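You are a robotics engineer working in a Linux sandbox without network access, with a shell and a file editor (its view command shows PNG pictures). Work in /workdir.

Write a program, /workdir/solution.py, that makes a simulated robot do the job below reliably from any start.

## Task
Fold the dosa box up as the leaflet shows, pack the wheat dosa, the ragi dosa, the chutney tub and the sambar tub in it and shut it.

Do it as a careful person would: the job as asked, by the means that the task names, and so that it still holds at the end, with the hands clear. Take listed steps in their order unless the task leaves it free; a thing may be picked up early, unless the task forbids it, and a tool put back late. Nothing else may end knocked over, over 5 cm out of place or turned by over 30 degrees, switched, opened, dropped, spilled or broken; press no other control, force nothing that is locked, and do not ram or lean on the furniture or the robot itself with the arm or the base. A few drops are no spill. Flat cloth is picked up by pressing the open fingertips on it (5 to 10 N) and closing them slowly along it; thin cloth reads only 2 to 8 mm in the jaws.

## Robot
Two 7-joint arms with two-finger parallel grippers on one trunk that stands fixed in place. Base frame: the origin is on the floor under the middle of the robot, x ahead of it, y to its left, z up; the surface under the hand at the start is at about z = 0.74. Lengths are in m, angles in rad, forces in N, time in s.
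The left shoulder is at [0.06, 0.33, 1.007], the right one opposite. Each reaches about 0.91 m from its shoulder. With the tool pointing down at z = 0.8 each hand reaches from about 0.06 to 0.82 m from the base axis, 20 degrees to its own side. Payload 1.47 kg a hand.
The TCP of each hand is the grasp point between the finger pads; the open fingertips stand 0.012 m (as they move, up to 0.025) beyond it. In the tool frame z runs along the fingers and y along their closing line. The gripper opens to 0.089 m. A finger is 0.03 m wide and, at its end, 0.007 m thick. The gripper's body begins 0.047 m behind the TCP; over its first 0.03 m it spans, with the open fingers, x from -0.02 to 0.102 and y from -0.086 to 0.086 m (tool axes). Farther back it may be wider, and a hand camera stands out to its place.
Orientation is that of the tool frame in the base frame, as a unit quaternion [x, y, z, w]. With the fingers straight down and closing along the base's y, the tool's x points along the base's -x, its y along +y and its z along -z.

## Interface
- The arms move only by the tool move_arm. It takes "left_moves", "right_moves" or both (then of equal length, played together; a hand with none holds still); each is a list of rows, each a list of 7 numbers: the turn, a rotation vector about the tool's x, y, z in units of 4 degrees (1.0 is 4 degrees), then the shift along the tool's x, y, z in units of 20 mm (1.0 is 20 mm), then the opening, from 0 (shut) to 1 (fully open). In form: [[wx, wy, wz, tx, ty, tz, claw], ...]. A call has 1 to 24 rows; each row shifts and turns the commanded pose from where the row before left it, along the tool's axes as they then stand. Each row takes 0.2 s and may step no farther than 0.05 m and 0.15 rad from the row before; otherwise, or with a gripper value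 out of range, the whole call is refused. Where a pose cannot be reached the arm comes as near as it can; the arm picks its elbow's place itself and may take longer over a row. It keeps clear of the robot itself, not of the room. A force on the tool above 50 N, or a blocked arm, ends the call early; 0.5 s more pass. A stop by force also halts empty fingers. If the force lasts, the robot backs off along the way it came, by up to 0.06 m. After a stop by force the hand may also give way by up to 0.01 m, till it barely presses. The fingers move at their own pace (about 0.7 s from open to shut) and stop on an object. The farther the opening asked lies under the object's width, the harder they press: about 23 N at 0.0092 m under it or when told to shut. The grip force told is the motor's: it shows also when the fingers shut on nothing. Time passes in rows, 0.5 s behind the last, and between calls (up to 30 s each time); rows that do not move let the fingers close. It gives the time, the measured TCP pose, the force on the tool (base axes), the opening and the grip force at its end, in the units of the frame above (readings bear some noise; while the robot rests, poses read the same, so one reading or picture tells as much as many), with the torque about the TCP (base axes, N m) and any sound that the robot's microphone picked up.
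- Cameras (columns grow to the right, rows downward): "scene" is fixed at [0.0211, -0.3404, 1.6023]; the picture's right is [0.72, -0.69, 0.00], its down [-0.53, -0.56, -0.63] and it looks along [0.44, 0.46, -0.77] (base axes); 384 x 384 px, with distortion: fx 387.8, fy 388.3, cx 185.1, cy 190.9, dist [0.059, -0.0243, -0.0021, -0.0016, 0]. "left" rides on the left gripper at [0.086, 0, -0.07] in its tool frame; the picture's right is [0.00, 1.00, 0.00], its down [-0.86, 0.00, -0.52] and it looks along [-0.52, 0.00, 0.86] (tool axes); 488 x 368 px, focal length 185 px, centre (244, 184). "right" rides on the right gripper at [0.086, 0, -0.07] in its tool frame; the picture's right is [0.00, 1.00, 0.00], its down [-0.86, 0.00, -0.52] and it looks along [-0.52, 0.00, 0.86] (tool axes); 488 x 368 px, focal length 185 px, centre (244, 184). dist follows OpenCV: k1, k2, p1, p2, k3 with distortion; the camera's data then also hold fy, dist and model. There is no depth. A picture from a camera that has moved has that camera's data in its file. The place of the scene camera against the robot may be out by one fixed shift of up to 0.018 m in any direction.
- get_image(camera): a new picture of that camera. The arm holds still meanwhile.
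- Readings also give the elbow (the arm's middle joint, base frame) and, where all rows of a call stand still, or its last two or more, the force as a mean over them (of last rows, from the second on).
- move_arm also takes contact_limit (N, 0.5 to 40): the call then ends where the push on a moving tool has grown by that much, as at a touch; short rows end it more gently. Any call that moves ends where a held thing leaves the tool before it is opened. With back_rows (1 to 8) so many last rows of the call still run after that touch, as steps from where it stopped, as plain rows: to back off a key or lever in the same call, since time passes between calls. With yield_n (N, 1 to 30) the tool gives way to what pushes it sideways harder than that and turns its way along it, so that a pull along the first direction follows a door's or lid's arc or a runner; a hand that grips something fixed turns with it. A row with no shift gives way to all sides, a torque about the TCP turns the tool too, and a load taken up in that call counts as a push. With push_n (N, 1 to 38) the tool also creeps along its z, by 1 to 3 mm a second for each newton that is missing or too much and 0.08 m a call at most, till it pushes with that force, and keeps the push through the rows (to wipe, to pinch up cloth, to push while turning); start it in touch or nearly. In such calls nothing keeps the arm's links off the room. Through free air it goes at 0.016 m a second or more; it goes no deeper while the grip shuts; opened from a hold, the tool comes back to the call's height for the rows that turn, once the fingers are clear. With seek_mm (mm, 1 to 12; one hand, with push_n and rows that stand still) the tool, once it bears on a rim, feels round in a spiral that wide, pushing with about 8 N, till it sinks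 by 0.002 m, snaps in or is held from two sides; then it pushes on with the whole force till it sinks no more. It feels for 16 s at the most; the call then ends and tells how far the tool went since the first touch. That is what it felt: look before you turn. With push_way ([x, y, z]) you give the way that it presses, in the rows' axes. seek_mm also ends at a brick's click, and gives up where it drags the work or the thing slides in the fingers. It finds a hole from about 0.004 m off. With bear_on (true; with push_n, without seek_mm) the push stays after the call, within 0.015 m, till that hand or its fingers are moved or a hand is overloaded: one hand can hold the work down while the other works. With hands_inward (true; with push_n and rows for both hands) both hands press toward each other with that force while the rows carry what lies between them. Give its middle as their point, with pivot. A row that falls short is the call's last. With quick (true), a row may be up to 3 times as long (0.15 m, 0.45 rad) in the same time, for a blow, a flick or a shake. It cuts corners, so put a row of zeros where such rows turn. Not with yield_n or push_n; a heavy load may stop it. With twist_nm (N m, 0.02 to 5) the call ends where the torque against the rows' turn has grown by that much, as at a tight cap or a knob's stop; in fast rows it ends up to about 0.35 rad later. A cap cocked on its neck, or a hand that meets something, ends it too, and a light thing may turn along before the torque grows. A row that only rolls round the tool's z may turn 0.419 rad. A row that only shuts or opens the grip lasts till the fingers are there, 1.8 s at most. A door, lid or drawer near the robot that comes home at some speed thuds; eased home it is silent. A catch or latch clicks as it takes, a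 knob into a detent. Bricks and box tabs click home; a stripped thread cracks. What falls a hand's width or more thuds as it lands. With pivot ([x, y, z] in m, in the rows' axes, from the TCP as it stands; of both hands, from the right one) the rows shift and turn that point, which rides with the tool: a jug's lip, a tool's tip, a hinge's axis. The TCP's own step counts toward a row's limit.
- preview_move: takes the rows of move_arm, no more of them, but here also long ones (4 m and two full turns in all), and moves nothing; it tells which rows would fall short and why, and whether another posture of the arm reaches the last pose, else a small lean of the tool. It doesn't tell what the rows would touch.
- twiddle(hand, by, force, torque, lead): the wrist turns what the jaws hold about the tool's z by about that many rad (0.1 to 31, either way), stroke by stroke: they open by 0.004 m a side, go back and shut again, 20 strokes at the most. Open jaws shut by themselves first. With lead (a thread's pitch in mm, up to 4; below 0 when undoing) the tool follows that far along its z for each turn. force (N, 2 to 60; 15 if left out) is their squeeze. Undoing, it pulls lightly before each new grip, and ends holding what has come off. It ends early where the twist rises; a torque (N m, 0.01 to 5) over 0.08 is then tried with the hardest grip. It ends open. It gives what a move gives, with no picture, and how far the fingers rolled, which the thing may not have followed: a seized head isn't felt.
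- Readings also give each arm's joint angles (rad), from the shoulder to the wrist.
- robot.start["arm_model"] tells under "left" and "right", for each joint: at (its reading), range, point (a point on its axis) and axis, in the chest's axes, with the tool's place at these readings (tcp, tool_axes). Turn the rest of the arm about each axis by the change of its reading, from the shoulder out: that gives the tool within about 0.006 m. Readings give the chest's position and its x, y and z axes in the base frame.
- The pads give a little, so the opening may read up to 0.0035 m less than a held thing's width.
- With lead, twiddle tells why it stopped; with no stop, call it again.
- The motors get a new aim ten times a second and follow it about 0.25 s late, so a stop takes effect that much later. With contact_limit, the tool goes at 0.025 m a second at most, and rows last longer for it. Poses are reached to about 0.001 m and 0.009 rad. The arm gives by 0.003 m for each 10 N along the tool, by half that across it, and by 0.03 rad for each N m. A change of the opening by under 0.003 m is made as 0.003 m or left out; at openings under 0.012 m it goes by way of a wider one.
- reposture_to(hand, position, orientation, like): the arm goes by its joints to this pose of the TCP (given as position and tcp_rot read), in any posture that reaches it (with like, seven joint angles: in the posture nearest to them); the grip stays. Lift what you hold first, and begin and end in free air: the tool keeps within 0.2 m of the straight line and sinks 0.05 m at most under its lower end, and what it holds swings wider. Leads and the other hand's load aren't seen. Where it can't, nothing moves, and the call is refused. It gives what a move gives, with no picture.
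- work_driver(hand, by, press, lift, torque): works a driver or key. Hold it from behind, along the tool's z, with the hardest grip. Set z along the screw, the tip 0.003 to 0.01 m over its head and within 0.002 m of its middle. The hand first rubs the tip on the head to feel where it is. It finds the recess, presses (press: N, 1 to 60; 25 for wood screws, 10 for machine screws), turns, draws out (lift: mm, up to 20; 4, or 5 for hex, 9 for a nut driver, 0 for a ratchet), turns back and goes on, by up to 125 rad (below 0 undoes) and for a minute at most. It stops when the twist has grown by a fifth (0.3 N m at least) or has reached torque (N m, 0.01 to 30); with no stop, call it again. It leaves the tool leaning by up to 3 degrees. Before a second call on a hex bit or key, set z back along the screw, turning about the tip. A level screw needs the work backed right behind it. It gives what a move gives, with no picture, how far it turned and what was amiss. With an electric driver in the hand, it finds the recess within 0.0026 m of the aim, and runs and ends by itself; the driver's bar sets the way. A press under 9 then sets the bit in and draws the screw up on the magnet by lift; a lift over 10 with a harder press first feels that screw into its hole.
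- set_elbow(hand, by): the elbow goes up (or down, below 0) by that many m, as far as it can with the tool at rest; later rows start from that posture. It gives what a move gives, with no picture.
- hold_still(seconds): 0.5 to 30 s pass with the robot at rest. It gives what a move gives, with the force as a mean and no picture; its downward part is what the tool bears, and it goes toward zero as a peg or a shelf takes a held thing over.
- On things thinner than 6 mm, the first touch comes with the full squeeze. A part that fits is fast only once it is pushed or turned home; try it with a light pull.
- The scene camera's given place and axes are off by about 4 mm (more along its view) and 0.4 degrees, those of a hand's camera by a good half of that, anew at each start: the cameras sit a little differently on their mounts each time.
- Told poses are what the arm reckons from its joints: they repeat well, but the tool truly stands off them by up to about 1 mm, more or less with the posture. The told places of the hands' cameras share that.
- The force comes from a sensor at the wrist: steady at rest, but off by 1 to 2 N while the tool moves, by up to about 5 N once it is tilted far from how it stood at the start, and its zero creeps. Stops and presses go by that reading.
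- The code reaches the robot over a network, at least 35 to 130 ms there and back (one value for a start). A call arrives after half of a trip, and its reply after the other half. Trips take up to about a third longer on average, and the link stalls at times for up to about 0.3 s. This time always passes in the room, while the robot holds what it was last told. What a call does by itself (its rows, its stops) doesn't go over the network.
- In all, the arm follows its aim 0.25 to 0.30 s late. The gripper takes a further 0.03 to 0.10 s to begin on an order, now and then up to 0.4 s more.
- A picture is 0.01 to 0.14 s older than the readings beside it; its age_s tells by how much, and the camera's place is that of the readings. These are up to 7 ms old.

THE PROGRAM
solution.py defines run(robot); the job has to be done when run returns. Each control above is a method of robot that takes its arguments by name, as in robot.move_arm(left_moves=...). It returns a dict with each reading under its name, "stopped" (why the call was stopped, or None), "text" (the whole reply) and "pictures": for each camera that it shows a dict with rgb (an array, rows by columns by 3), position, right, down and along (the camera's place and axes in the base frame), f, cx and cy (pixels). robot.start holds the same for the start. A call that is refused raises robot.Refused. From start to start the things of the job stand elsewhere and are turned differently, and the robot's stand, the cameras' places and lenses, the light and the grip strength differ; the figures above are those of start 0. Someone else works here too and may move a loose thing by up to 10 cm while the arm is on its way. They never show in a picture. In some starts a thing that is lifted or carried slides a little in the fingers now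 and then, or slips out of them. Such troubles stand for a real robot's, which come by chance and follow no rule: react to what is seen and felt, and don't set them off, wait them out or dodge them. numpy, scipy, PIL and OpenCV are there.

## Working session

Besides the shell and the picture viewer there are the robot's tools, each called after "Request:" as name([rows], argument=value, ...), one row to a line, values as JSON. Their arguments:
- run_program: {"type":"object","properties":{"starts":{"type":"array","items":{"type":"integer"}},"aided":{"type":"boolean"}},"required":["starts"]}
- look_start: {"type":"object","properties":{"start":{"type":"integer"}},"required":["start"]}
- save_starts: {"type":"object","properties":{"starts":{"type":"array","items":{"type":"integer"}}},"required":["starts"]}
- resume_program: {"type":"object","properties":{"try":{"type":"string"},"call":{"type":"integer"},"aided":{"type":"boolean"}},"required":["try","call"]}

Start 0 reads:
time: 0.0
left_position: [0.5933, 0.2374, 0.9898]
left_tcp_rot: [-0.001, 1.0, 0.0, 0.0]
left_ft_force: [0.0, 0.0, 0.0]
left_ft_torque: [0.0, 0.0, 0.0]
left_grip_width: 0.0887
left_gripper_force: 0.0
left_joint angles: [-0.429, 0.283, 0.689, 1.689, -0.188, 1.236, -2.838]
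left_elbow: [0.1831, 0.3499, 1.277]
right_position: [0.4231, -0.1877, 1.0297]
right_tcp_rot: [-0.001, 1.0, 0.0, 0.0]
right_ft_force: [0.0, 0.0, 0.0]
right_ft_torque: [0.0, 0.0, 0.0]
right_grip_width: 0.0887
right_gripper_force: 0.1
right_joint angles: [1.417, -0.501, -0.855, 2.15, -0.38, 1.351, -2.428]
right_elbow: [0.0821, -0.445, 1.281]
chest position: [-0.0001, 0.0001, 1.0069]
chest axes: [[1.0, 0.0004, 0.0], [-0.0004, 1.0, 0.0], [0.0, 0.0, 1.0]]
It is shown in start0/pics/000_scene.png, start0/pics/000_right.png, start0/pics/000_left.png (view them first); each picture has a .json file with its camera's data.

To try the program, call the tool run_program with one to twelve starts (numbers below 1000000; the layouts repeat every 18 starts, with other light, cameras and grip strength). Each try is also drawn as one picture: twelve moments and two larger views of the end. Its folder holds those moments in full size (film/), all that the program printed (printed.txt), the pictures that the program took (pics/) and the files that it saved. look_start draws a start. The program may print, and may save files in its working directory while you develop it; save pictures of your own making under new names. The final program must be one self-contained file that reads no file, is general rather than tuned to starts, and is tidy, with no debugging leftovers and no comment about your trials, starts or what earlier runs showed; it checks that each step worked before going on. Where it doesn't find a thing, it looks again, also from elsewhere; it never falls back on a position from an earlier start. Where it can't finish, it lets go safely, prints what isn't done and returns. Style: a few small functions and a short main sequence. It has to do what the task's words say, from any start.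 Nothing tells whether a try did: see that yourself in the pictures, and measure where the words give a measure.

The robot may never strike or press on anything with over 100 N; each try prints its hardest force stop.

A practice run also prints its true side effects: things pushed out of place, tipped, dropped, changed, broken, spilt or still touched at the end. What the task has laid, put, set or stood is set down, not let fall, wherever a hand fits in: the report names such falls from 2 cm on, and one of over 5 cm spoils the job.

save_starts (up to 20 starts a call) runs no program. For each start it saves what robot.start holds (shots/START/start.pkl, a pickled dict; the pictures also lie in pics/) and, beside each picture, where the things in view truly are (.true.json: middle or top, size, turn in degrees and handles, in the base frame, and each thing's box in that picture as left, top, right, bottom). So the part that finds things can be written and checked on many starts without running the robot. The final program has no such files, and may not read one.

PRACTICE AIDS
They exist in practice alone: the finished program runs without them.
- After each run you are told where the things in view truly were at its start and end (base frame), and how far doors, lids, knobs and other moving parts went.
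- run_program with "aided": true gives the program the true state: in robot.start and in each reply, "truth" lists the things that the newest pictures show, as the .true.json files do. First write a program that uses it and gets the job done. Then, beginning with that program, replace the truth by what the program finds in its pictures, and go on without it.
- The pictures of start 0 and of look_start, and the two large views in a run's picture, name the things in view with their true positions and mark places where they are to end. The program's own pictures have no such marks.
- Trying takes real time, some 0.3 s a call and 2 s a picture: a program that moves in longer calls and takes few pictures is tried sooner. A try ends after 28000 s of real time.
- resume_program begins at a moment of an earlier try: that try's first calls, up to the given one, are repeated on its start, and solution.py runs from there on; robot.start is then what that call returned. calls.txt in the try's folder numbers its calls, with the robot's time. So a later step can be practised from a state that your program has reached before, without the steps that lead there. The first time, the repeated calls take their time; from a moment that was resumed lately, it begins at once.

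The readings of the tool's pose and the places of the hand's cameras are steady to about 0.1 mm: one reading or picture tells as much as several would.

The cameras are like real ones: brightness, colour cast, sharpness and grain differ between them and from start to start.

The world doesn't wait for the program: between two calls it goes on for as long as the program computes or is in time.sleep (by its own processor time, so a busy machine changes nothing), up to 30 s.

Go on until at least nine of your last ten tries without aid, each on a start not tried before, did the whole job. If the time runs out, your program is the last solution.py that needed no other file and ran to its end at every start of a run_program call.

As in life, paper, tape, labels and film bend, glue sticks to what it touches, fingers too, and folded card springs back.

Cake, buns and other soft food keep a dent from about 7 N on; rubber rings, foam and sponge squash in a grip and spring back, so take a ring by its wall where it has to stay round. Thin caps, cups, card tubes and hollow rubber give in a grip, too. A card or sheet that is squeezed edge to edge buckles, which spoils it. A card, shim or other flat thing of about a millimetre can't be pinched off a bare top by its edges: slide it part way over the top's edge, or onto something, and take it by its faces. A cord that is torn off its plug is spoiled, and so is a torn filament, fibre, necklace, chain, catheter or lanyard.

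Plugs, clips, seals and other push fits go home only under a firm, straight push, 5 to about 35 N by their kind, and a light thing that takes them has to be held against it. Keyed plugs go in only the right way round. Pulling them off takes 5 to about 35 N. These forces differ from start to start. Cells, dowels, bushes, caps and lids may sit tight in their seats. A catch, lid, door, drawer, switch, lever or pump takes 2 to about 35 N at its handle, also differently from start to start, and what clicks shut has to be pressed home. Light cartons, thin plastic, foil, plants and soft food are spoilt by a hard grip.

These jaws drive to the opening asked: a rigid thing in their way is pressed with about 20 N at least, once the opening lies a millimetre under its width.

```bash
cd /workdir && ls -laR . | head -50 && cat start0/pics/*.json
```

```text
.:
total 16
drwxr-xr-x  4 agent agent 4096 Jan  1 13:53 .
drwxr-xr-x 22 root  root  4096 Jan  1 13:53 ..
drwxr-xr-x  2 agent agent 4096 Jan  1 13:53 pics
drwxr-xr-x  3 agent agent 4096 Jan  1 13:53 start0

./pics:
total 8
drwxr-xr-x 2 agent agent 4096 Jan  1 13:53 .
drwxr-xr-x 4 agent agent 4096 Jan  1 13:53 ..

./start0:
total 12
drwxr-xr-x 3 agent agent 4096 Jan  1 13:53 .
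drwxr-xr-x 4 agent agent 4096 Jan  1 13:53 ..
drwxr-xr-x 2 agent agent 4096 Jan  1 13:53 pics

./start0/pics:
total 788
drwxr-xr-x 2 agent agent   4096 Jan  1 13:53 .
drwxr-xr-x 3 agent agent   4096 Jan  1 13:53 ..
-rw-r--r-- 1 agent agent    195 Jan  1  1970 000_left.json
-rw-r--r-- 1 agent agent 248239 Jan  1  1970 000_left.png
-rw-r--r-- 1 agent agent    195 Jan  1  1970 000_right.json
-rw-r--r-- 1 agent agent 267988 Jan  1  1970 000_right.png
-rw-r--r-- 1 agent agent    276 Jan  1  1970 000_scene.json
-rw-r--r-- 1 agent agent 264774 Jan  1  1970 000_scene.png
{"position": [0.5077, 0.2373, 1.0602], "right": [-0.0006, 1.0, 0.0001], "down": [0.8558, 0.0005, 0.5173], "along": [0.5173, 0.0004, -0.8558], "f": 185.0, "cx": 244.0, "cy": 184.0, "age_s": 0.047}{"position": [0.3372, -0.1877, 1.0993], "right": [0.0007, 1.0, 0.0009], "down": [0.8557, -0.001, 0.5175], "along": [0.5175, 0.0004, -0.8556], "f": 185.0, "cx": 244.0, "cy": 184.0, "age_s": 0.051}{"position": [0.0211, -0.3404, 1.6023], "right": [0.7231, -0.6907, 0.0], "down": [-0.5341, -0.5592, -0.634], "along": [0.438, 0.4585, -0.7733], "f": 387.8, "cx": 185.1, "cy": 190.9, "fy": 388.3, "dist": [0.059, -0.0243, -0.0021, -0.0016, 0], "model": "radial", "age_s": 0.089}
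```

View /workdir/start0/pics/000_scene.png

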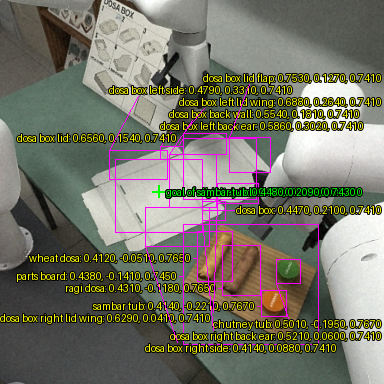

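View /workdir/start0/pics/000_right.png

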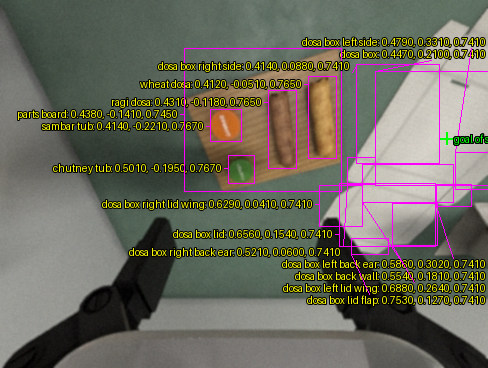

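View /workdir/start0/pics/000_left.png

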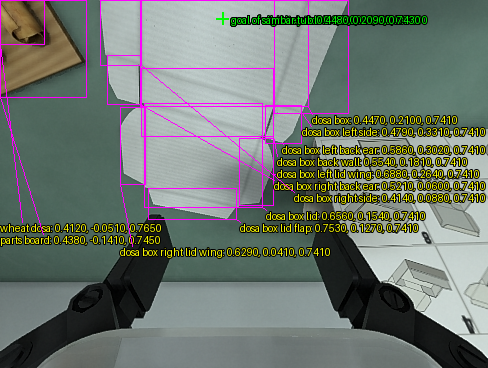

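Request:
save_starts(starts=[0,1,2,3,4,5,6,7,8,9,10,11,12,13,14,15,16,17])

```text
shots/0: start.pkl, pics/000_scene.true.json, pics/000_right.true.json, pics/000_left.true.json
shots/1: start.pkl, pics/000_scene.true.json, pics/000_right.true.json, pics/000_left.true.json
shots/2: start.pkl, pics/000_scene.true.json, pics/000_right.true.json, pics/000_left.true.json
shots/3: start.pkl, pics/000_scene.true.json, pics/000_right.true.json, pics/000_left.true.json
shots/4: start.pkl, pics/000_scene.true.json, pics/000_right.true.json, pics/000_left.true.json
shots/5: start.pkl, pics/000_scene.true.json, pics/000_right.true.json, pics/000_left.true.json
shots/6: start.pkl, pics/000_scene.true.json, pics/000_right.true.json, pics/000_left.true.json
shots/7: start.pkl, pics/000_scene.true.json, pics/000_right.true.json, pics/000_left.true.json
shots/8: start.pkl, pics/000_scene.true.json, pics/000_right.true.json, pics/000_left.true.json
shots/9: start.pkl, pics/000_scene.true.json, pics/000_right.true.json, pics/000_left.true.json
shots/10: start.pkl, pics/000_scene.true.json, pics/000_right.true.json, pics/000_left.true.json
shots/11: start.pkl, pics/000_scene.true.json, pics/000_right.true.json, pics/000_left.true.json
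shots/12: start.pkl, pics/000_scene.true.json, pics/000_right.true.json, pics/000_left.true.json
shots/13: start.pkl, pics/000_scene.true.json, pics/000_right.true.json, pics/000_left.true.json
shots/14: start.pkl, pics/000_scene.true.json, pics/000_right.true.json, pics/000_left.true.json
shots/15: start.pkl, pics/000_scene.true.json, pics/000_right.true.json, pics/000_left.true.json
shots/16: start.pkl, pics/000_scene.true.json, pics/000_right.true.json, pics/000_left.true.json
shots/17: start.pkl, pics/000_scene.true.json, pics/000_right.true.json, pics/000_left.true.json
```

```bash
cd /workdir && ls -R . | head -60; nproc; free -g; python3 -c "import cv2, scipy, numpy; print(cv2.__version__, scipy.__version__, numpy.__version__)"; pip list 2>/dev/null
```

```text
.:
pics
shots
start0

./pics:

./shots:
0
1
10
11
12
13
14
15
16
17
2
3
4
5
6
7
8
9

./shots/0:
pics
start.pkl

./shots/0/pics:
000_left.json
000_left.png
000_left.true.json
000_right.json
000_right.png
000_right.true.json
000_scene.json
000_scene.png
000_scene.true.json

./shots/1:
pics
start.pkl

./shots/1/pics:
000_left.json
000_left.png
000_left.true.json
000_right.json
000_right.png
000_right.true.json
000_scene.json
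000_scene.png
000_scene.true.json

./shots/10:
pics
start.pkl
2
               total        used        free      shared  buff/cache   available
Mem:               3           0           3           0           0           3
Swap:              0           0           0
4.12.0 1.16.1 2.3.5
```

```bash
cd /workdir && cat shots/0/pics/000_scene.true.json; echo; python3 -c "
import pickle
d=pickle.load(open('shots/0/start.pkl','rb'))
for k,v in d.items():
    if k=='pictures':
        for c,p in v.items(): print(c,{a:(b if a!='rgb' else b.shape) for a,b in p.items()})
    else: print(k,':',v)
"
python3 -c "
import cv2,numpy as np
for c in ['scene','left','right']:
    im=cv2.imread(f'shots/0/pics/000_{c}.png'); cv2.imwrite(f'/tmp/s0_{c}.png',cv2.resize(im,None,fx=3,fy=3,interpolation=cv2.INTER_CUBIC))
"
```

```text
{"time_s": 0.0, "things": [{"name": "dosa box", "centre": [0.447, 0.21, 0.741], "size": [0.203, 0.173, 0.003], "yaw": -105.0, "tilt": 0, "foot_top_z": [0.74, 0.743], "box": [115, 159, 202, 232]}, {"name": "wheat dosa", "centre": [0.412, -0.051, 0.765], "size": [0.128, 0.033, 0.031], "yaw": -161.0, "tilt": 0, "foot_top_z": [0.75, 0.781], "box": [197, 231, 232, 281]}, {"name": "dosa box inside", "top": [0.448, 0.209, 0.743], "size": [0.176, 0.136], "yaw": -105.0}, {"name": "ragi dosa", "centre": [0.431, -0.118, 0.765], "size": [0.128, 0.033, 0.031], "yaw": -166.0, "tilt": 0, "foot_top_z": [0.75, 0.781], "box": [222, 245, 260, 295]}, {"name": "chutney tub", "centre": [0.501, -0.195, 0.767], "size": [0.051, 0.051, 0.034], "yaw": -164.0, "tilt": 0, "foot_top_z": [0.75, 0.784], "box": [276, 259, 300, 283]}, {"name": "sambar tub", "centre": [0.414, -0.221, 0.767], "size": [0.051, 0.051, 0.034], "yaw": -164.0, "tilt": 0, "foot_top_z": [0.75, 0.784], "box": [261, 290, 286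, 316]}, {"name": "dosa box left back ear", "centre": [0.586, 0.302, 0.741], "handles": [[0.603, 0.288, 0.741]], "moves": "turns", "axis": [-0.26, -0.97, 0.0], "pivot": [0.56, 0.31, 0.741], "now": 0.0, "shut_open": [90.0, 0.0], "box": [160, 146, 183, 159]}, {"name": "dosa box back wall", "centre": [0.554, 0.181, 0.741], "moves": "turns", "axis": [-0.26, -0.97, 0.0], "pivot": [0.53, 0.187, 0.741], "now": -0.0, "shut_open": [90.0, 0.0], "box": [169, 154, 216, 207]}, {"name": "dosa box left lid wing", "centre": [0.688, 0.264, 0.741], "handles": [[0.703, 0.275, 0.741]], "moves": "turns", "axis": [0.97, -0.26, 0.0], "pivot": [0.681, 0.247, 0.741], "now": 0.0, "shut_open": [90.0, 0.0], "box": [183, 133, 226, 154]}, {"name": "dosa box lid", "centre": [0.656, 0.154, 0.741], "moves": "turns", "axis": [-0.26, -0.97, 0.0], "pivot": [0.577, 0.175, 0.741], "now": 0.0, "shut_open": [90.0, 0.0], "box": [183, 138, 256, 199]}, {"name": "dosa box left side", "centre": [0.479, 0.331, 0.741], "moves": "turns", "axis": [0.97, -0.26, 0.0], "pivot": [0.473, 0.308, 0.741], "now": 0.0, "shut_open": [90.0, 0.0], "box": [109, 150, 167, 179]}, {"name": "parts board", "centre": [0.438, -0.141, 0.745], "size": [0.2, 0.26, 0.01], "yaw": -164.0, "tilt": 0, "foot_top_z": [0.74, 0.75], "box": [183, 224, 318, 344]}, {"name": "dosa box right back ear", "centre": [0.521, 0.06, 0.741], "handles": [[0.541, 0.059, 0.741]], "moves": "turns", "axis": [-0.26, -0.97, 0.0], "pivot": [0.494, 0.066, 0.741], "now": 0.0, "shut_open": [90.0, 0.0], "box": [202, 201, 225, 220]}, {"name": "dosa box lid flap", "centre": [0.753, 0.127, 0.741], "handles": [[0.765, 0.124, 0.741]], "moves": "turns", "axis": [-0.26, -0.97, 0.0], "pivot": [0.734, 0.133, 0.741], "now": 0.0, "shut_open": [90.0, 0.0], "box": [229, 137, 270, 172]}, {"name":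 "dosa box right lid wing", "centre": [0.629, 0.041, 0.741], "handles": [[0.636, 0.025, 0.741]], "moves": "turns", "axis": [-0.97, 0.26, 0.0], "pivot": [0.63, 0.06, 0.741], "now": 0.0, "shut_open": [90.0, 0.0], "box": [217, 183, 258, 203]}, {"name": "dosa box right side", "centre": [0.414, 0.088, 0.741], "moves": "turns", "axis": [-0.97, 0.26, 0.0], "pivot": [0.42, 0.112, 0.741], "now": 0.0, "shut_open": [90.0, 0.0], "box": [145, 207, 209, 246]}]}
stopped : None
text : time: 0.0
left_position: [0.5933, 0.2374, 0.9898]
left_tcp_rot: [-0.001, 1.0, 0.0, 0.0]
left_ft_force: [0.0, 0.0, 0.0]
left_ft_torque: [0.0, 0.0, 0.0]
left_grip_width: 0.0887
left_gripper_force: 0.0
left_joint angles: [-0.429, 0.283, 0.689, 1.689, -0.188, 1.236, -2.838]
left_elbow: [0.1831, 0.3499, 1.277]
right_position: [0.4231, -0.1877, 1.0297]
right_tcp_rot: [-0.001, 1.0, 0.0, 0.0]
right_ft_force: [0.0, 0.0, 0.0]
right_ft_torque: [0.0, 0.0, 0.0]
right_grip_width: 0.0887
right_gripper_force: 0.1
right_joint angles: [1.417, -0.501, -0.855, 2.15, -0.38, 1.351, -2.428]
right_elbow: [0.0821, -0.445, 1.281]
chest position: [-0.0001, 0.0001, 1.0069]
chest axes: [[1.0, 0.0004, 0.0], [-0.0004, 1.0, 0.0], [0.0, 0.0, 1.0]]
time : 0.0
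left_position : [0.5933, 0.2374, 0.9898]
left_tcp_rot : [-0.001, 1.0, 0.0, 0.0]
left_ft_force : [0.0, 0.0, 0.0]
left_ft_torque : [0.0, 0.0, 0.0]
left_grip_width : 0.0887
left_gripper_force : 0.0
left_joint angles : [-0.429, 0.283, 0.689, 1.689, -0.188, 1.236, -2.838]
left_elbow : [0.1831, 0.3499, 1.277]
right_position : [0.4231, -0.1877, 1.0297]
right_tcp_rot : [-0.001, 1.0, 0.0, 0.0]
right_ft_force : [0.0, 0.0, 0.0]
right_ft_torque : [0.0, 0.0, 0.0]
right_grip_width : 0.0887
right_gripper_force : 0.1
right_joint angles : [1.417, -0.501, -0.855, 2.15, -0.38, 1.351, -2.428]
right_elbow : [0.0821, -0.445, 1.281]
chest position : [-0.0001, 0.0001, 1.0069]
chest axes : [[1.0, 0.0004, 0.0], [-0.0004, 1.0, 0.0], [0.0, 0.0, 1.0]]
scene {'position': array([ 0.0211, -0.3404,  1.6023]), 'right': array([ 0.7231, -0.6907,  0.    ]), 'down': array([-0.5341, -0.5592, -0.634 ]), 'along': array([ 0.438 ,  0.4585, -0.7733]), 'f': 387.8, 'cx': 185.1, 'cy': 190.9, 'fy': 388.3, 'dist': array([ 0.059 , -0.0243, -0.0021, -0.0016,  0.    ]), 'model': 'radial', 'age_s': 0.089, 'rgb': (384, 384, 3)}
right {'position': array([ 0.3372, -0.1877,  1.0993]), 'right': array([7.e-04, 1.e+00, 9.e-04]), 'down': array([ 0.8557, -0.001 ,  0.5175]), 'along': array([ 5.175e-01,  4.000e-04, -8.556e-01]), 'f': 185.0, 'cx': 244.0, 'cy': 184.0, 'age_s': 0.051, 'rgb': (368, 488, 3)}
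left {'position': array([0.5077, 0.2373, 1.0602]), 'right': array([-6.e-04,  1.e+00,  1.e-04]), 'down': array([8.558e-01, 5.000e-04, 5.173e-01]), 'along': array([ 5.173e-01,  4.000e-04, -8.558e-01]), 'f': 185.0, 'cx': 244.0, 'cy': 184.0, 'age_s': 0.047, 'rgb': (368, 488, 3)}
arm_model : {'left': {'at': [-0.42953, 0.28292, 0.68906, 1.69, -0.18815, 1.23604, -2.83738], 'range': [[-3.05433, 3.05433], [-2.02458, 2.05949], [-3.05433, 3.05433], [-0.05236, 3.15905], [-3.05433, 3.05433], [-1.65806, 3.10669], [-3.05433, 3.05433]], 'point': [[0.06, 0.33, 0.0], [0.06, 0.33, 0.0], [0.1344, 0.364, 0.2814], [0.1836, 0.3499, 0.27], [0.5207, 0.26, 0.2296], [0.5207, 0.26, 0.2296], [0.5932, 0.2373, 0.1326]], 'axis': [[0.0, 0.0, -1.0], [-0.4164, 0.9092, 0.0], [-0.2538, -0.1162, -0.9603], [0.2337, 0.956, -0.1774], [-0.9018, 0.2813, 0.3281], [0.2976, 0.9547, -0.0008], [-0.0001, 0.0009, 1.0]], 'slides': [False, False, False, False, False, False, False], 'tcp': [0.5932, 0.2372, -0.0172], 'tool_axes': [[-1.0, -0.002, -0.0001], [-0.002, 1.0, -0.0009], [0.0001, -0.0009, -1.0]]}, 'right': {'at': [1.41686, -0.50056, -0.85451, 2.15112, -0.38013, 1.35123, -2.42793], 'range': [[-3.05433, 3.05433], [-2.02458, 2.05949], [-3.05433, 3.05433], [-0.05236, 3.15905], [-3.05433, 3.05433], [-1.65806, 3.10669], [-3.05433, 3.05433]], 'point': [[0.06, -0.33, 0.0], [0.06, -0.33, 0.0], [0.0385, -0.4689, 0.2571], [0.0822, -0.4451, 0.2736], [0.3655, -0.2376, 0.2694], [0.3655, -0.2376, 0.2694], [0.4229, -0.1878, 0.1724]], 'axis': [[0.0, 0.0, 1.0], [-0.9882, 0.1533, 0.0], [-0.0735, -0.4742, 0.8773], [-0.5474, 0.7546, 0.3619], [0.7375, 0.6393, -0.2175], [-0.6551, 0.7556, -0.0002], [0.0004, 0.0001, -1.0]], 'slides': [False, False, False, False, False, False, False], 'tcp': [0.423, -0.1878, 0.0226], 'tool_axes': [[-1.0, -0.0006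, -0.0004], [-0.0006, 1.0, 0.0001], [0.0004, 0.0001, -1.0]]}}
```

View /tmp/s0_scene.png

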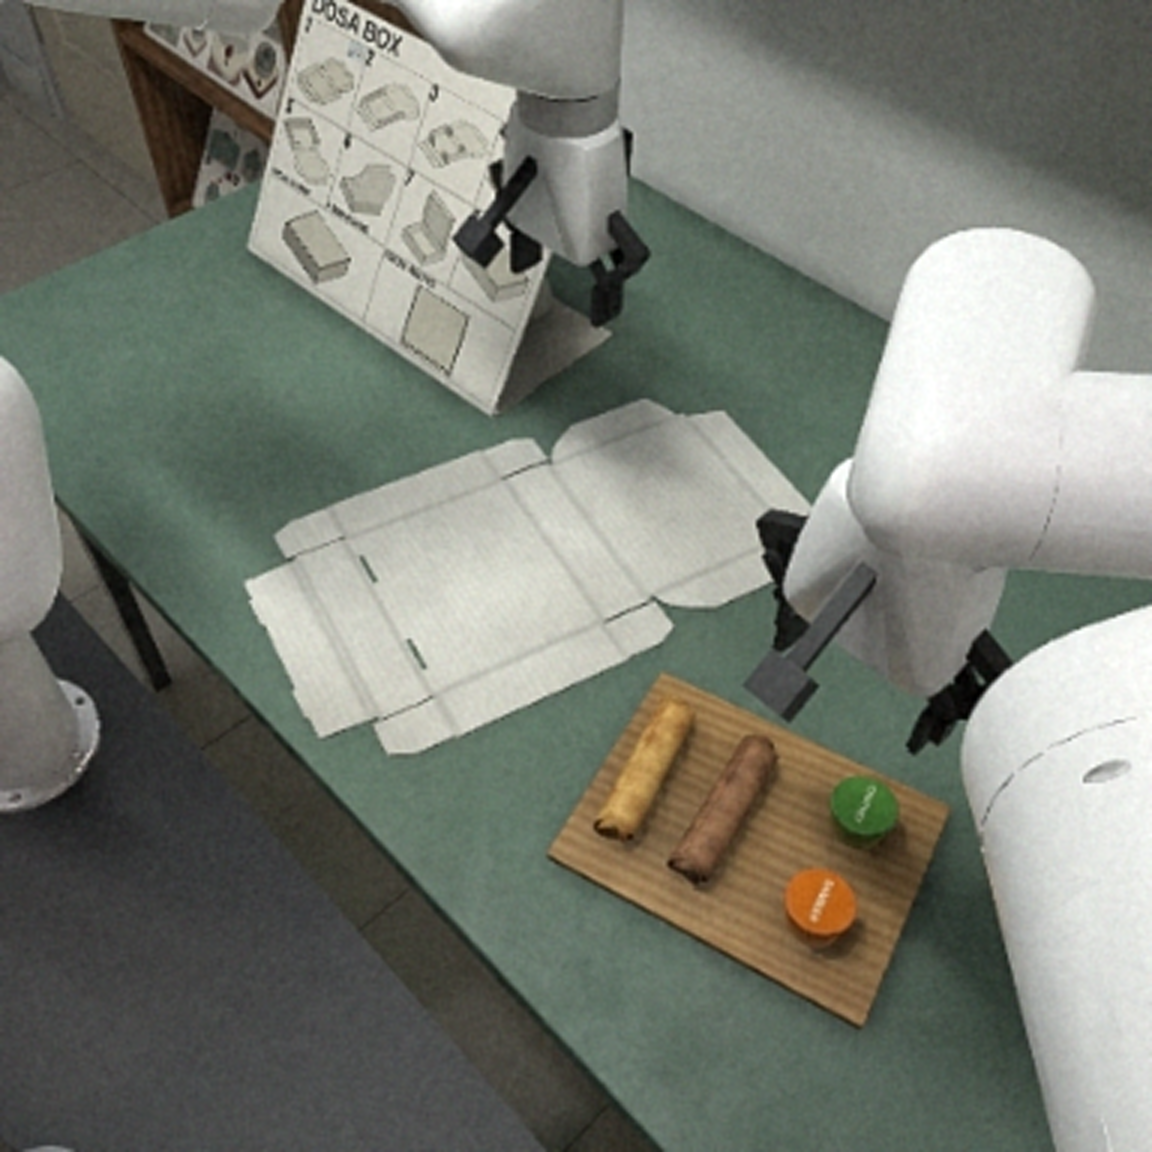

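View /tmp/s0_left.png

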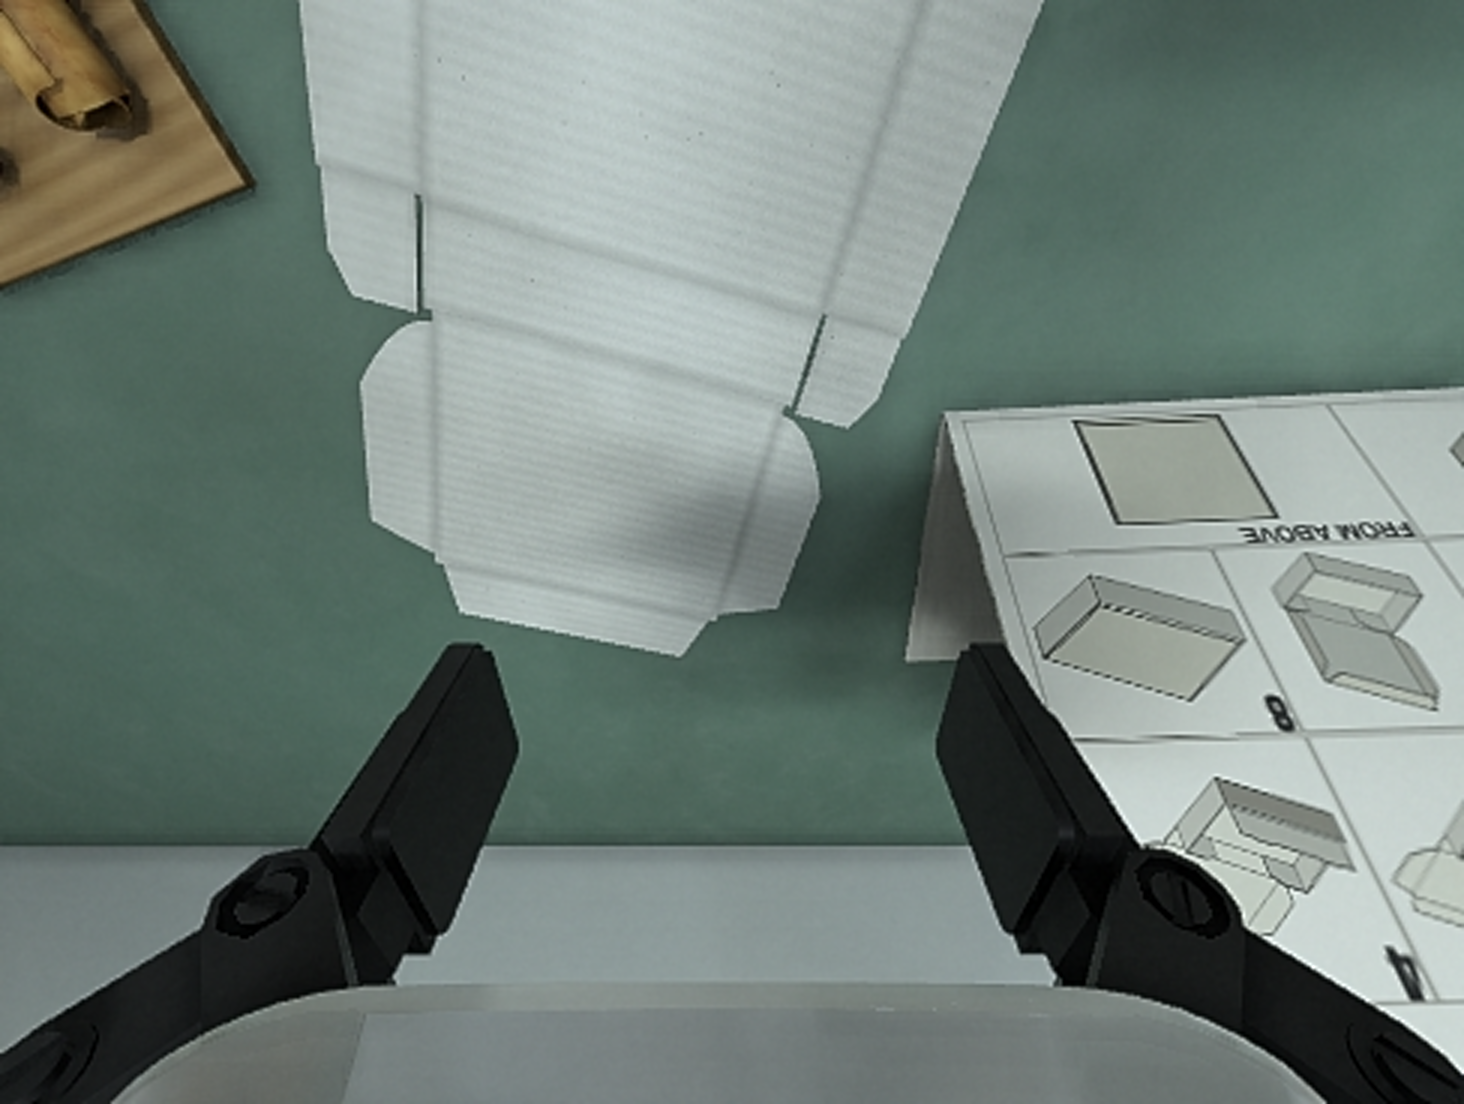

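```bash
cd /workdir && python3 -c "
import cv2,numpy as np,json
ims=[cv2.imread(f'shots/{i}/pics/000_scene.png') for i in range(18)]
for i,im in enumerate(ims): cv2.putText(im,str(i),(5,25),0,0.9,(0,0,255),2)
cv2.imwrite('/tmp/all_a.png',np.vstack([np.hstack(ims[r*3:r*3+3]) for r in range(3)]))
cv2.imwrite('/tmp/all_b.png',np.vstack([np.hstack(ims[9+r*3:9+r*3+3]) for r in range(3)]))
import pickle
for i in range(18):
    T={}
    for c in ['scene','left','right']:
        for t in json.load(open(f'shots/{i}/pics/000_{c}.true.json'))['things']: T[t['name']]=t
    d=pickle.load(open(f'shots/{i}/start.pkl','rb'))
    print(i,d['left_position'],d['right_position'],d['chest position'],d['pictures']['scene']['position'])
    for n in T:
        t=T[n]
        if 'size' in t: print('    ',n,t.get('centre',t.get('top')),t['size'],t['yaw'])
    print('    ',[n for n in T if 'size' not in T[n]].__len__())
"
```

```text
0 [0.5933, 0.2374, 0.9898] [0.4231, -0.1877, 1.0297] [-0.0001, 0.0001, 1.0069] [ 0.0211 -0.3404  1.6023]
     dosa box [0.447, 0.21, 0.741] [0.203, 0.173, 0.003] -105.0
     wheat dosa [0.412, -0.051, 0.765] [0.128, 0.033, 0.031] -161.0
     dosa box inside [0.448, 0.209, 0.743] [0.176, 0.136] -105.0
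     ragi dosa [0.431, -0.118, 0.765] [0.128, 0.033, 0.031] -166.0
     chutney tub [0.501, -0.195, 0.767] [0.051, 0.051, 0.034] -164.0
     sambar tub [0.414, -0.221, 0.767] [0.051, 0.051, 0.034] -164.0
     parts board [0.438, -0.141, 0.745] [0.2, 0.26, 0.01] -164.0
     9
1 [0.4285, 0.1755, 1.0144] [0.4147, -0.2054, 1.0419] [0.0, 0.0002, 1.0071] [0.2327 0.6919 1.704 ]
     dosa box [0.571, 0.182, 0.741] [0.203, 0.173, 0.003] 8.0
     wheat dosa [0.756, -0.179, 0.765] [0.128, 0.033, 0.031] 103.0
     dosa box inside [0.571, 0.184, 0.743] [0.176, 0.136] 8.0
     ragi dosa [0.688, -0.191, 0.765] [0.128, 0.033, 0.031] 98.0
     chutney tub [0.603, -0.252, 0.767] [0.051, 0.051, 0.034] 100.0
     sambar tub [0.587, -0.164, 0.767] [0.051, 0.051, 0.034] 100.0
     10
2 [0.4306, 0.1699, 1.0676] [0.3993, -0.2338, 1.0556] [0.0, -0.0, 1.007] [0.3879 1.0009 1.5975]
     dosa box [0.449, 0.196, 0.741] [0.203, 0.173, 0.003] -123.0
     wheat dosa [0.581, -0.2, 0.765] [0.128, 0.033, 0.031] 70.0
     dosa box inside [0.45, 0.196, 0.743] [0.176, 0.136] -123.0
     ragi dosa [0.517, -0.173, 0.765] [0.128, 0.033, 0.031] 65.0
     chutney tub [0.413, -0.179, 0.767] [0.051, 0.051, 0.034] 67.0
     sambar tub [0.447, -0.096, 0.767] [0.051, 0.051, 0.034] 67.0
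     parts board [0.495, -0.164, 0.745] [0.2, 0.26, 0.01] 67.0
     9
3 [0.4381, 0.1504, 1.0135] [0.4185, -0.1976, 1.0229] [0.0001, -0.0, 1.0068] [-0.1628  0.8785  1.4926]
     dosa box [0.475, 0.211, 0.741] [0.203, 0.173, 0.003] -91.0
     wheat dosa [0.352, -0.209, 0.765] [0.128, 0.033, 0.031] -15.0
     dosa box inside [0.476, 0.211, 0.743] [0.176, 0.136] -91.0
     ragi dosa [0.374, -0.143, 0.765] [0.128, 0.033, 0.031] -20.0
     chutney tub [0.359, -0.039, 0.767] [0.051, 0.051, 0.034] -18.0
     sambar tub [0.445, -0.067, 0.767] [0.051, 0.051, 0.034] -18.0
     parts board [0.381, -0.12, 0.745] [0.2, 0.26, 0.01] -18.0
     9
4 [0.4285, 0.1745, 1.0505] [0.4168, -0.2009, 1.0827] [0.0003, 0.0001, 1.0071] [0.0143 0.7777 1.5912]
     dosa box [0.547, 0.225, 0.741] [0.203, 0.173, 0.003] -103.0
     wheat dosa [0.571, -0.08, 0.765] [0.128, 0.033, 0.031] 157.0
     dosa box inside [0.549, 0.225, 0.743] [0.176, 0.136] -103.0
     ragi dosa [0.54, -0.143, 0.765] [0.128, 0.033, 0.031] 152.0
     chutney tub [0.54, -0.247, 0.767] [0.051, 0.051, 0.034] 154.0
     sambar tub [0.459, -0.208, 0.767] [0.051, 0.051, 0.034] 154.0
     parts board [0.53, -0.165, 0.745] [0.2, 0.26, 0.01] 154.0
     9
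5 [0.4334, 0.1623, 1.061] [0.4114, -0.211, 1.0541] [0.0002, 0.0001, 1.0069] [0.042  1.0429 1.4609]
     dosa box [0.544, 0.163, 0.741] [0.203, 0.173, 0.003] -84.0
     wheat dosa [0.429, -0.054, 0.765] [0.128, 0.033, 0.031] -171.0
     dosa box inside [0.545, 0.163, 0.743] [0.176, 0.136] -84.0
     ragi dosa [0.436, -0.124, 0.765] [0.128, 0.033, 0.031] -176.0
     chutney tub [0.489, -0.213, 0.767] [0.051, 0.051, 0.034] -174.0
     sambar tub [0.4, -0.221, 0.767] [0.051, 0.051, 0.034] -174.0
     parts board [0.438, -0.147, 0.745] [0.2, 0.26, 0.01] -174.0
     9
6 [0.5466, 0.2132, 0.9869] [0.4197, -0.1949, 1.0539] [-0.0002, 0.0, 1.007] [-0.2056  1.0867  2.2205]
     dosa box [0.507, 0.193, 0.741] [0.203, 0.173, 0.003] -118.0
     wheat dosa [0.641, -0.094, 0.765] [0.128, 0.033, 0.031] 145.0
     dosa box inside [0.509, 0.192, 0.743] [0.176, 0.136] -118.0
     ragi dosa [0.599, -0.15, 0.765] [0.128, 0.033, 0.031] 140.0
     chutney tub [0.577, -0.252, 0.767] [0.051, 0.051, 0.034] 142.0
     sambar tub [0.506, -0.197, 0.767] [0.051, 0.051, 0.034] 142.0
     10
7 [0.4875, 0.2179, 0.9866] [0.4328, -0.1635, 1.0484] [0.0001, 0.0001, 1.0068] [-0.1923  1.2002  1.5681]
     dosa box [0.484, 0.212, 0.741] [0.203, 0.173, 0.003] -122.0
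     wheat dosa [0.472, -0.066, 0.765] [0.128, 0.033, 0.031] -165.0
     dosa box inside [0.486, 0.211, 0.743] [0.176, 0.136] -122.0
     ragi dosa [0.486, -0.134, 0.765] [0.128, 0.033, 0.031] -170.0
     chutney tub [0.55, -0.217, 0.767] [0.051, 0.051, 0.034] -168.0
     sambar tub [0.461, -0.235, 0.767] [0.051, 0.051, 0.034] -168.0
     10
8 [0.4185, 0.198, 1.0173] [0.418, -0.1992, 1.0761] [0.0001, -0.0002, 1.0072] [0.1449 0.4768 1.8157]
     dosa box [0.388, 0.205, 0.741] [0.203, 0.173, 0.003] -97.0
     wheat dosa [0.36, -0.097, 0.765] [0.128, 0.033, 0.031] -105.0
     dosa box inside [0.389, 0.204, 0.743] [0.176, 0.136] -97.0
     ragi dosa [0.427, -0.118, 0.765] [0.128, 0.033, 0.031] -110.0
     chutney tub [0.53, -0.104, 0.767] [0.051, 0.051, 0.034] -108.0
     sambar tub [0.502, -0.19, 0.767] [0.051, 0.051, 0.034] -108.0
     10
9 [0.4931, 0.2053, 0.9844] [0.4454, -0.1261, 1.0071] [0.0, -0.0, 1.007] [0.0127 0.1645 2.1303]
     dosa box [0.432, 0.204, 0.741] [0.203, 0.173, 0.003] -92.0
     wheat dosa [0.488, -0.228, 0.765] [0.128, 0.033, 0.031] 17.0
     dosa box inside [0.434, 0.203, 0.743] [0.176, 0.136] -92.0
     ragi dosa [0.472, -0.16, 0.765] [0.128, 0.033, 0.031] 12.0
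     chutney tub [0.406, -0.08, 0.767] [0.051, 0.051, 0.034] 14.0
     sambar tub [0.493, -0.058, 0.767] [0.051, 0.051, 0.034] 14.0
     parts board [0.466, -0.137, 0.745] [0.2, 0.26, 0.01] 14.0
     9
10 [0.3889, 0.0479, 1.0835] [0.4679, -0.379, 1.0611] [-0.0, -0.0, 1.0069] [0.2881 0.8177 1.6055]
     dosa box [0.432, 0.107, 0.741] [0.203, 0.173, 0.003] -102.0
     wheat dosa [0.508, -0.382, 0.765] [0.128, 0.033, 0.031] 12.0
     dosa box inside [0.433, 0.106, 0.743] [0.176, 0.136] -102.0
     ragi dosa [0.497, -0.312, 0.765] [0.128, 0.033, 0.031] 7.0
     chutney tub [0.438, -0.227, 0.767] [0.051, 0.051, 0.034] 9.0
     sambar tub [0.527, -0.213, 0.767] [0.051, 0.051, 0.034] 9.0
     parts board [0.493, -0.289, 0.745] [0.2, 0.26, 0.01] 9.0
     9
11 [0.4361, 0.1545, 1.0449] [0.4197, -0.1953, 1.0115] [-0.0, -0.0001, 1.0071] [0.046  0.3435 2.1538]
     dosa box [0.494, 0.176, 0.741] [0.203, 0.173, 0.003] -88.0
     wheat dosa [0.429, -0.22, 0.765] [0.128, 0.033, 0.031] -13.0
     dosa box inside [0.495, 0.176, 0.743] [0.176, 0.136] -88.0
     ragi dosa [0.448, -0.153, 0.765] [0.128, 0.033, 0.031] -18.0
     chutney tub [0.431, -0.05, 0.767] [0.051, 0.051, 0.034] -16.0
     sambar tub [0.518, -0.075, 0.767] [0.051, 0.051, 0.034] -16.0
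     parts board [0.455, -0.13, 0.745] [0.2, 0.26, 0.01] -16.0
     9
12 [0.4571, 0.1961, 1.0319] [0.4287, -0.174, 1.013] [0.0, -0.0, 1.0071] [0.1554 1.0083 1.4634]
     dosa box [0.474, 0.199, 0.741] [0.203, 0.173, 0.003] -93.0
     wheat dosa [0.427, -0.056, 0.765] [0.128, 0.033, 0.031] -155.0
     dosa box inside [0.475, 0.199, 0.743] [0.176, 0.136] -93.0
     ragi dosa [0.452, -0.121, 0.765] [0.128, 0.033, 0.031] -160.0
     chutney tub [0.529, -0.191, 0.767] [0.051, 0.051, 0.034] -158.0
     sambar tub [0.445, -0.225, 0.767] [0.051, 0.051, 0.034] -158.0
     parts board [0.461, -0.143, 0.745] [0.2, 0.26, 0.01] -158.0
     9
13 [0.4403, 0.1423, 1.0493] [0.4324, -0.1651, 1.0347] [-0.0001, 0.0001, 1.0072] [0.059  0.8636 1.5371]
     dosa box [0.459, 0.157, 0.741] [0.203, 0.173, 0.003] -102.0
     wheat dosa [0.498, -0.252, 0.765] [0.128, 0.033, 0.031] -6.0
     dosa box inside [0.461, 0.157, 0.743] [0.176, 0.136] -102.0
     ragi dosa [0.509, -0.183, 0.765] [0.128, 0.033, 0.031] -11.0
     chutney tub [0.48, -0.083, 0.767] [0.051, 0.051, 0.034] -9.0
     sambar tub [0.569, -0.098, 0.767] [0.051, 0.051, 0.034] -9.0
     parts board [0.513, -0.159, 0.745] [0.2, 0.26, 0.01] -9.0
     9
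14 [0.4627, 0.0004, 0.975] [0.3721, -0.3912, 0.9747] [0.0001, -0.0, 1.007] [-0.2025  0.9204  2.2943]
     dosa box [0.436, 0.01, 0.741] [0.203, 0.173, 0.003] -85.0
     wheat dosa [0.512, -0.367, 0.765] [0.128, 0.033, 0.031] 51.0
     dosa box inside [0.438, 0.01, 0.743] [0.176, 0.136] -85.0
     ragi dosa [0.46, -0.319, 0.765] [0.128, 0.033, 0.031] 46.0
     chutney tub [0.361, -0.289, 0.767] [0.051, 0.051, 0.034] 48.0
     sambar tub [0.421, -0.223, 0.767] [0.051, 0.051, 0.034] 48.0
     parts board [0.443, -0.303, 0.745] [0.2, 0.26, 0.01] 48.0
     9
15 [0.4527, 0.0977, 0.9989] [0.4126, -0.2097, 1.0717] [-0.0, 0.0, 1.0069] [0.1781 0.9755 1.4685]
     dosa box [0.492, 0.16, 0.741] [0.203, 0.173, 0.003] -100.0
     wheat dosa [0.535, -0.178, 0.765] [0.128, 0.033, 0.031] 93.0
     dosa box inside [0.493, 0.16, 0.743] [0.176, 0.136] -100.0
     ragi dosa [0.465, -0.178, 0.765] [0.128, 0.033, 0.031] 88.0
     chutney tub [0.371, -0.223, 0.767] [0.051, 0.051, 0.034] 90.0
     sambar tub [0.371, -0.133, 0.767] [0.051, 0.051, 0.034] 90.0
     parts board [0.441, -0.178, 0.745] [0.2, 0.26, 0.01] 90.0
     9
16 [0.3907, 0.0273, 1.0807] [0.3922, -0.3627, 1.062] [-0.0, -0.0001, 1.007] [ 0.0975 -0.1396  2.1824]
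     dosa box [0.444, 0.145, 0.741] [0.203, 0.173, 0.003] -106.0
     wheat dosa [0.355, -0.196, 0.765] [0.128, 0.033, 0.031] -114.0
     dosa box inside [0.445, 0.144, 0.743] [0.176, 0.136] -106.0
     ragi dosa [0.417, -0.228, 0.765] [0.128, 0.033, 0.031] -119.0
     chutney tub [0.521, -0.231, 0.767] [0.051, 0.051, 0.034] -117.0
     sambar tub [0.479, -0.311, 0.767] [0.051, 0.051, 0.034] -117.0
     parts board [0.438, -0.239, 0.745] [0.2, 0.26, 0.01] -117.0
     9
17 [0.4296, 0.1719, 1.0171] [0.4208, -0.1937, 1.076] [-0.0, -0.0001, 1.0072] [-0.0813  0.8193  1.462 ]
     dosa box [0.52, 0.2, 0.741] [0.203, 0.173, 0.003] -118.0
     wheat dosa [0.395, -0.221, 0.765] [0.128, 0.033, 0.031] -34.0
     dosa box inside [0.521, 0.199, 0.743] [0.176, 0.136] -118.0
     ragi dosa [0.437, -0.165, 0.765] [0.128, 0.033, 0.031] -39.0
     chutney tub [0.458, -0.063, 0.767] [0.051, 0.051, 0.034] -37.0
     sambar tub [0.53, -0.118, 0.767] [0.051, 0.051, 0.034] -37.0
     parts board [0.452, -0.146, 0.745] [0.2, 0.26, 0.01] -37.0
     9
```

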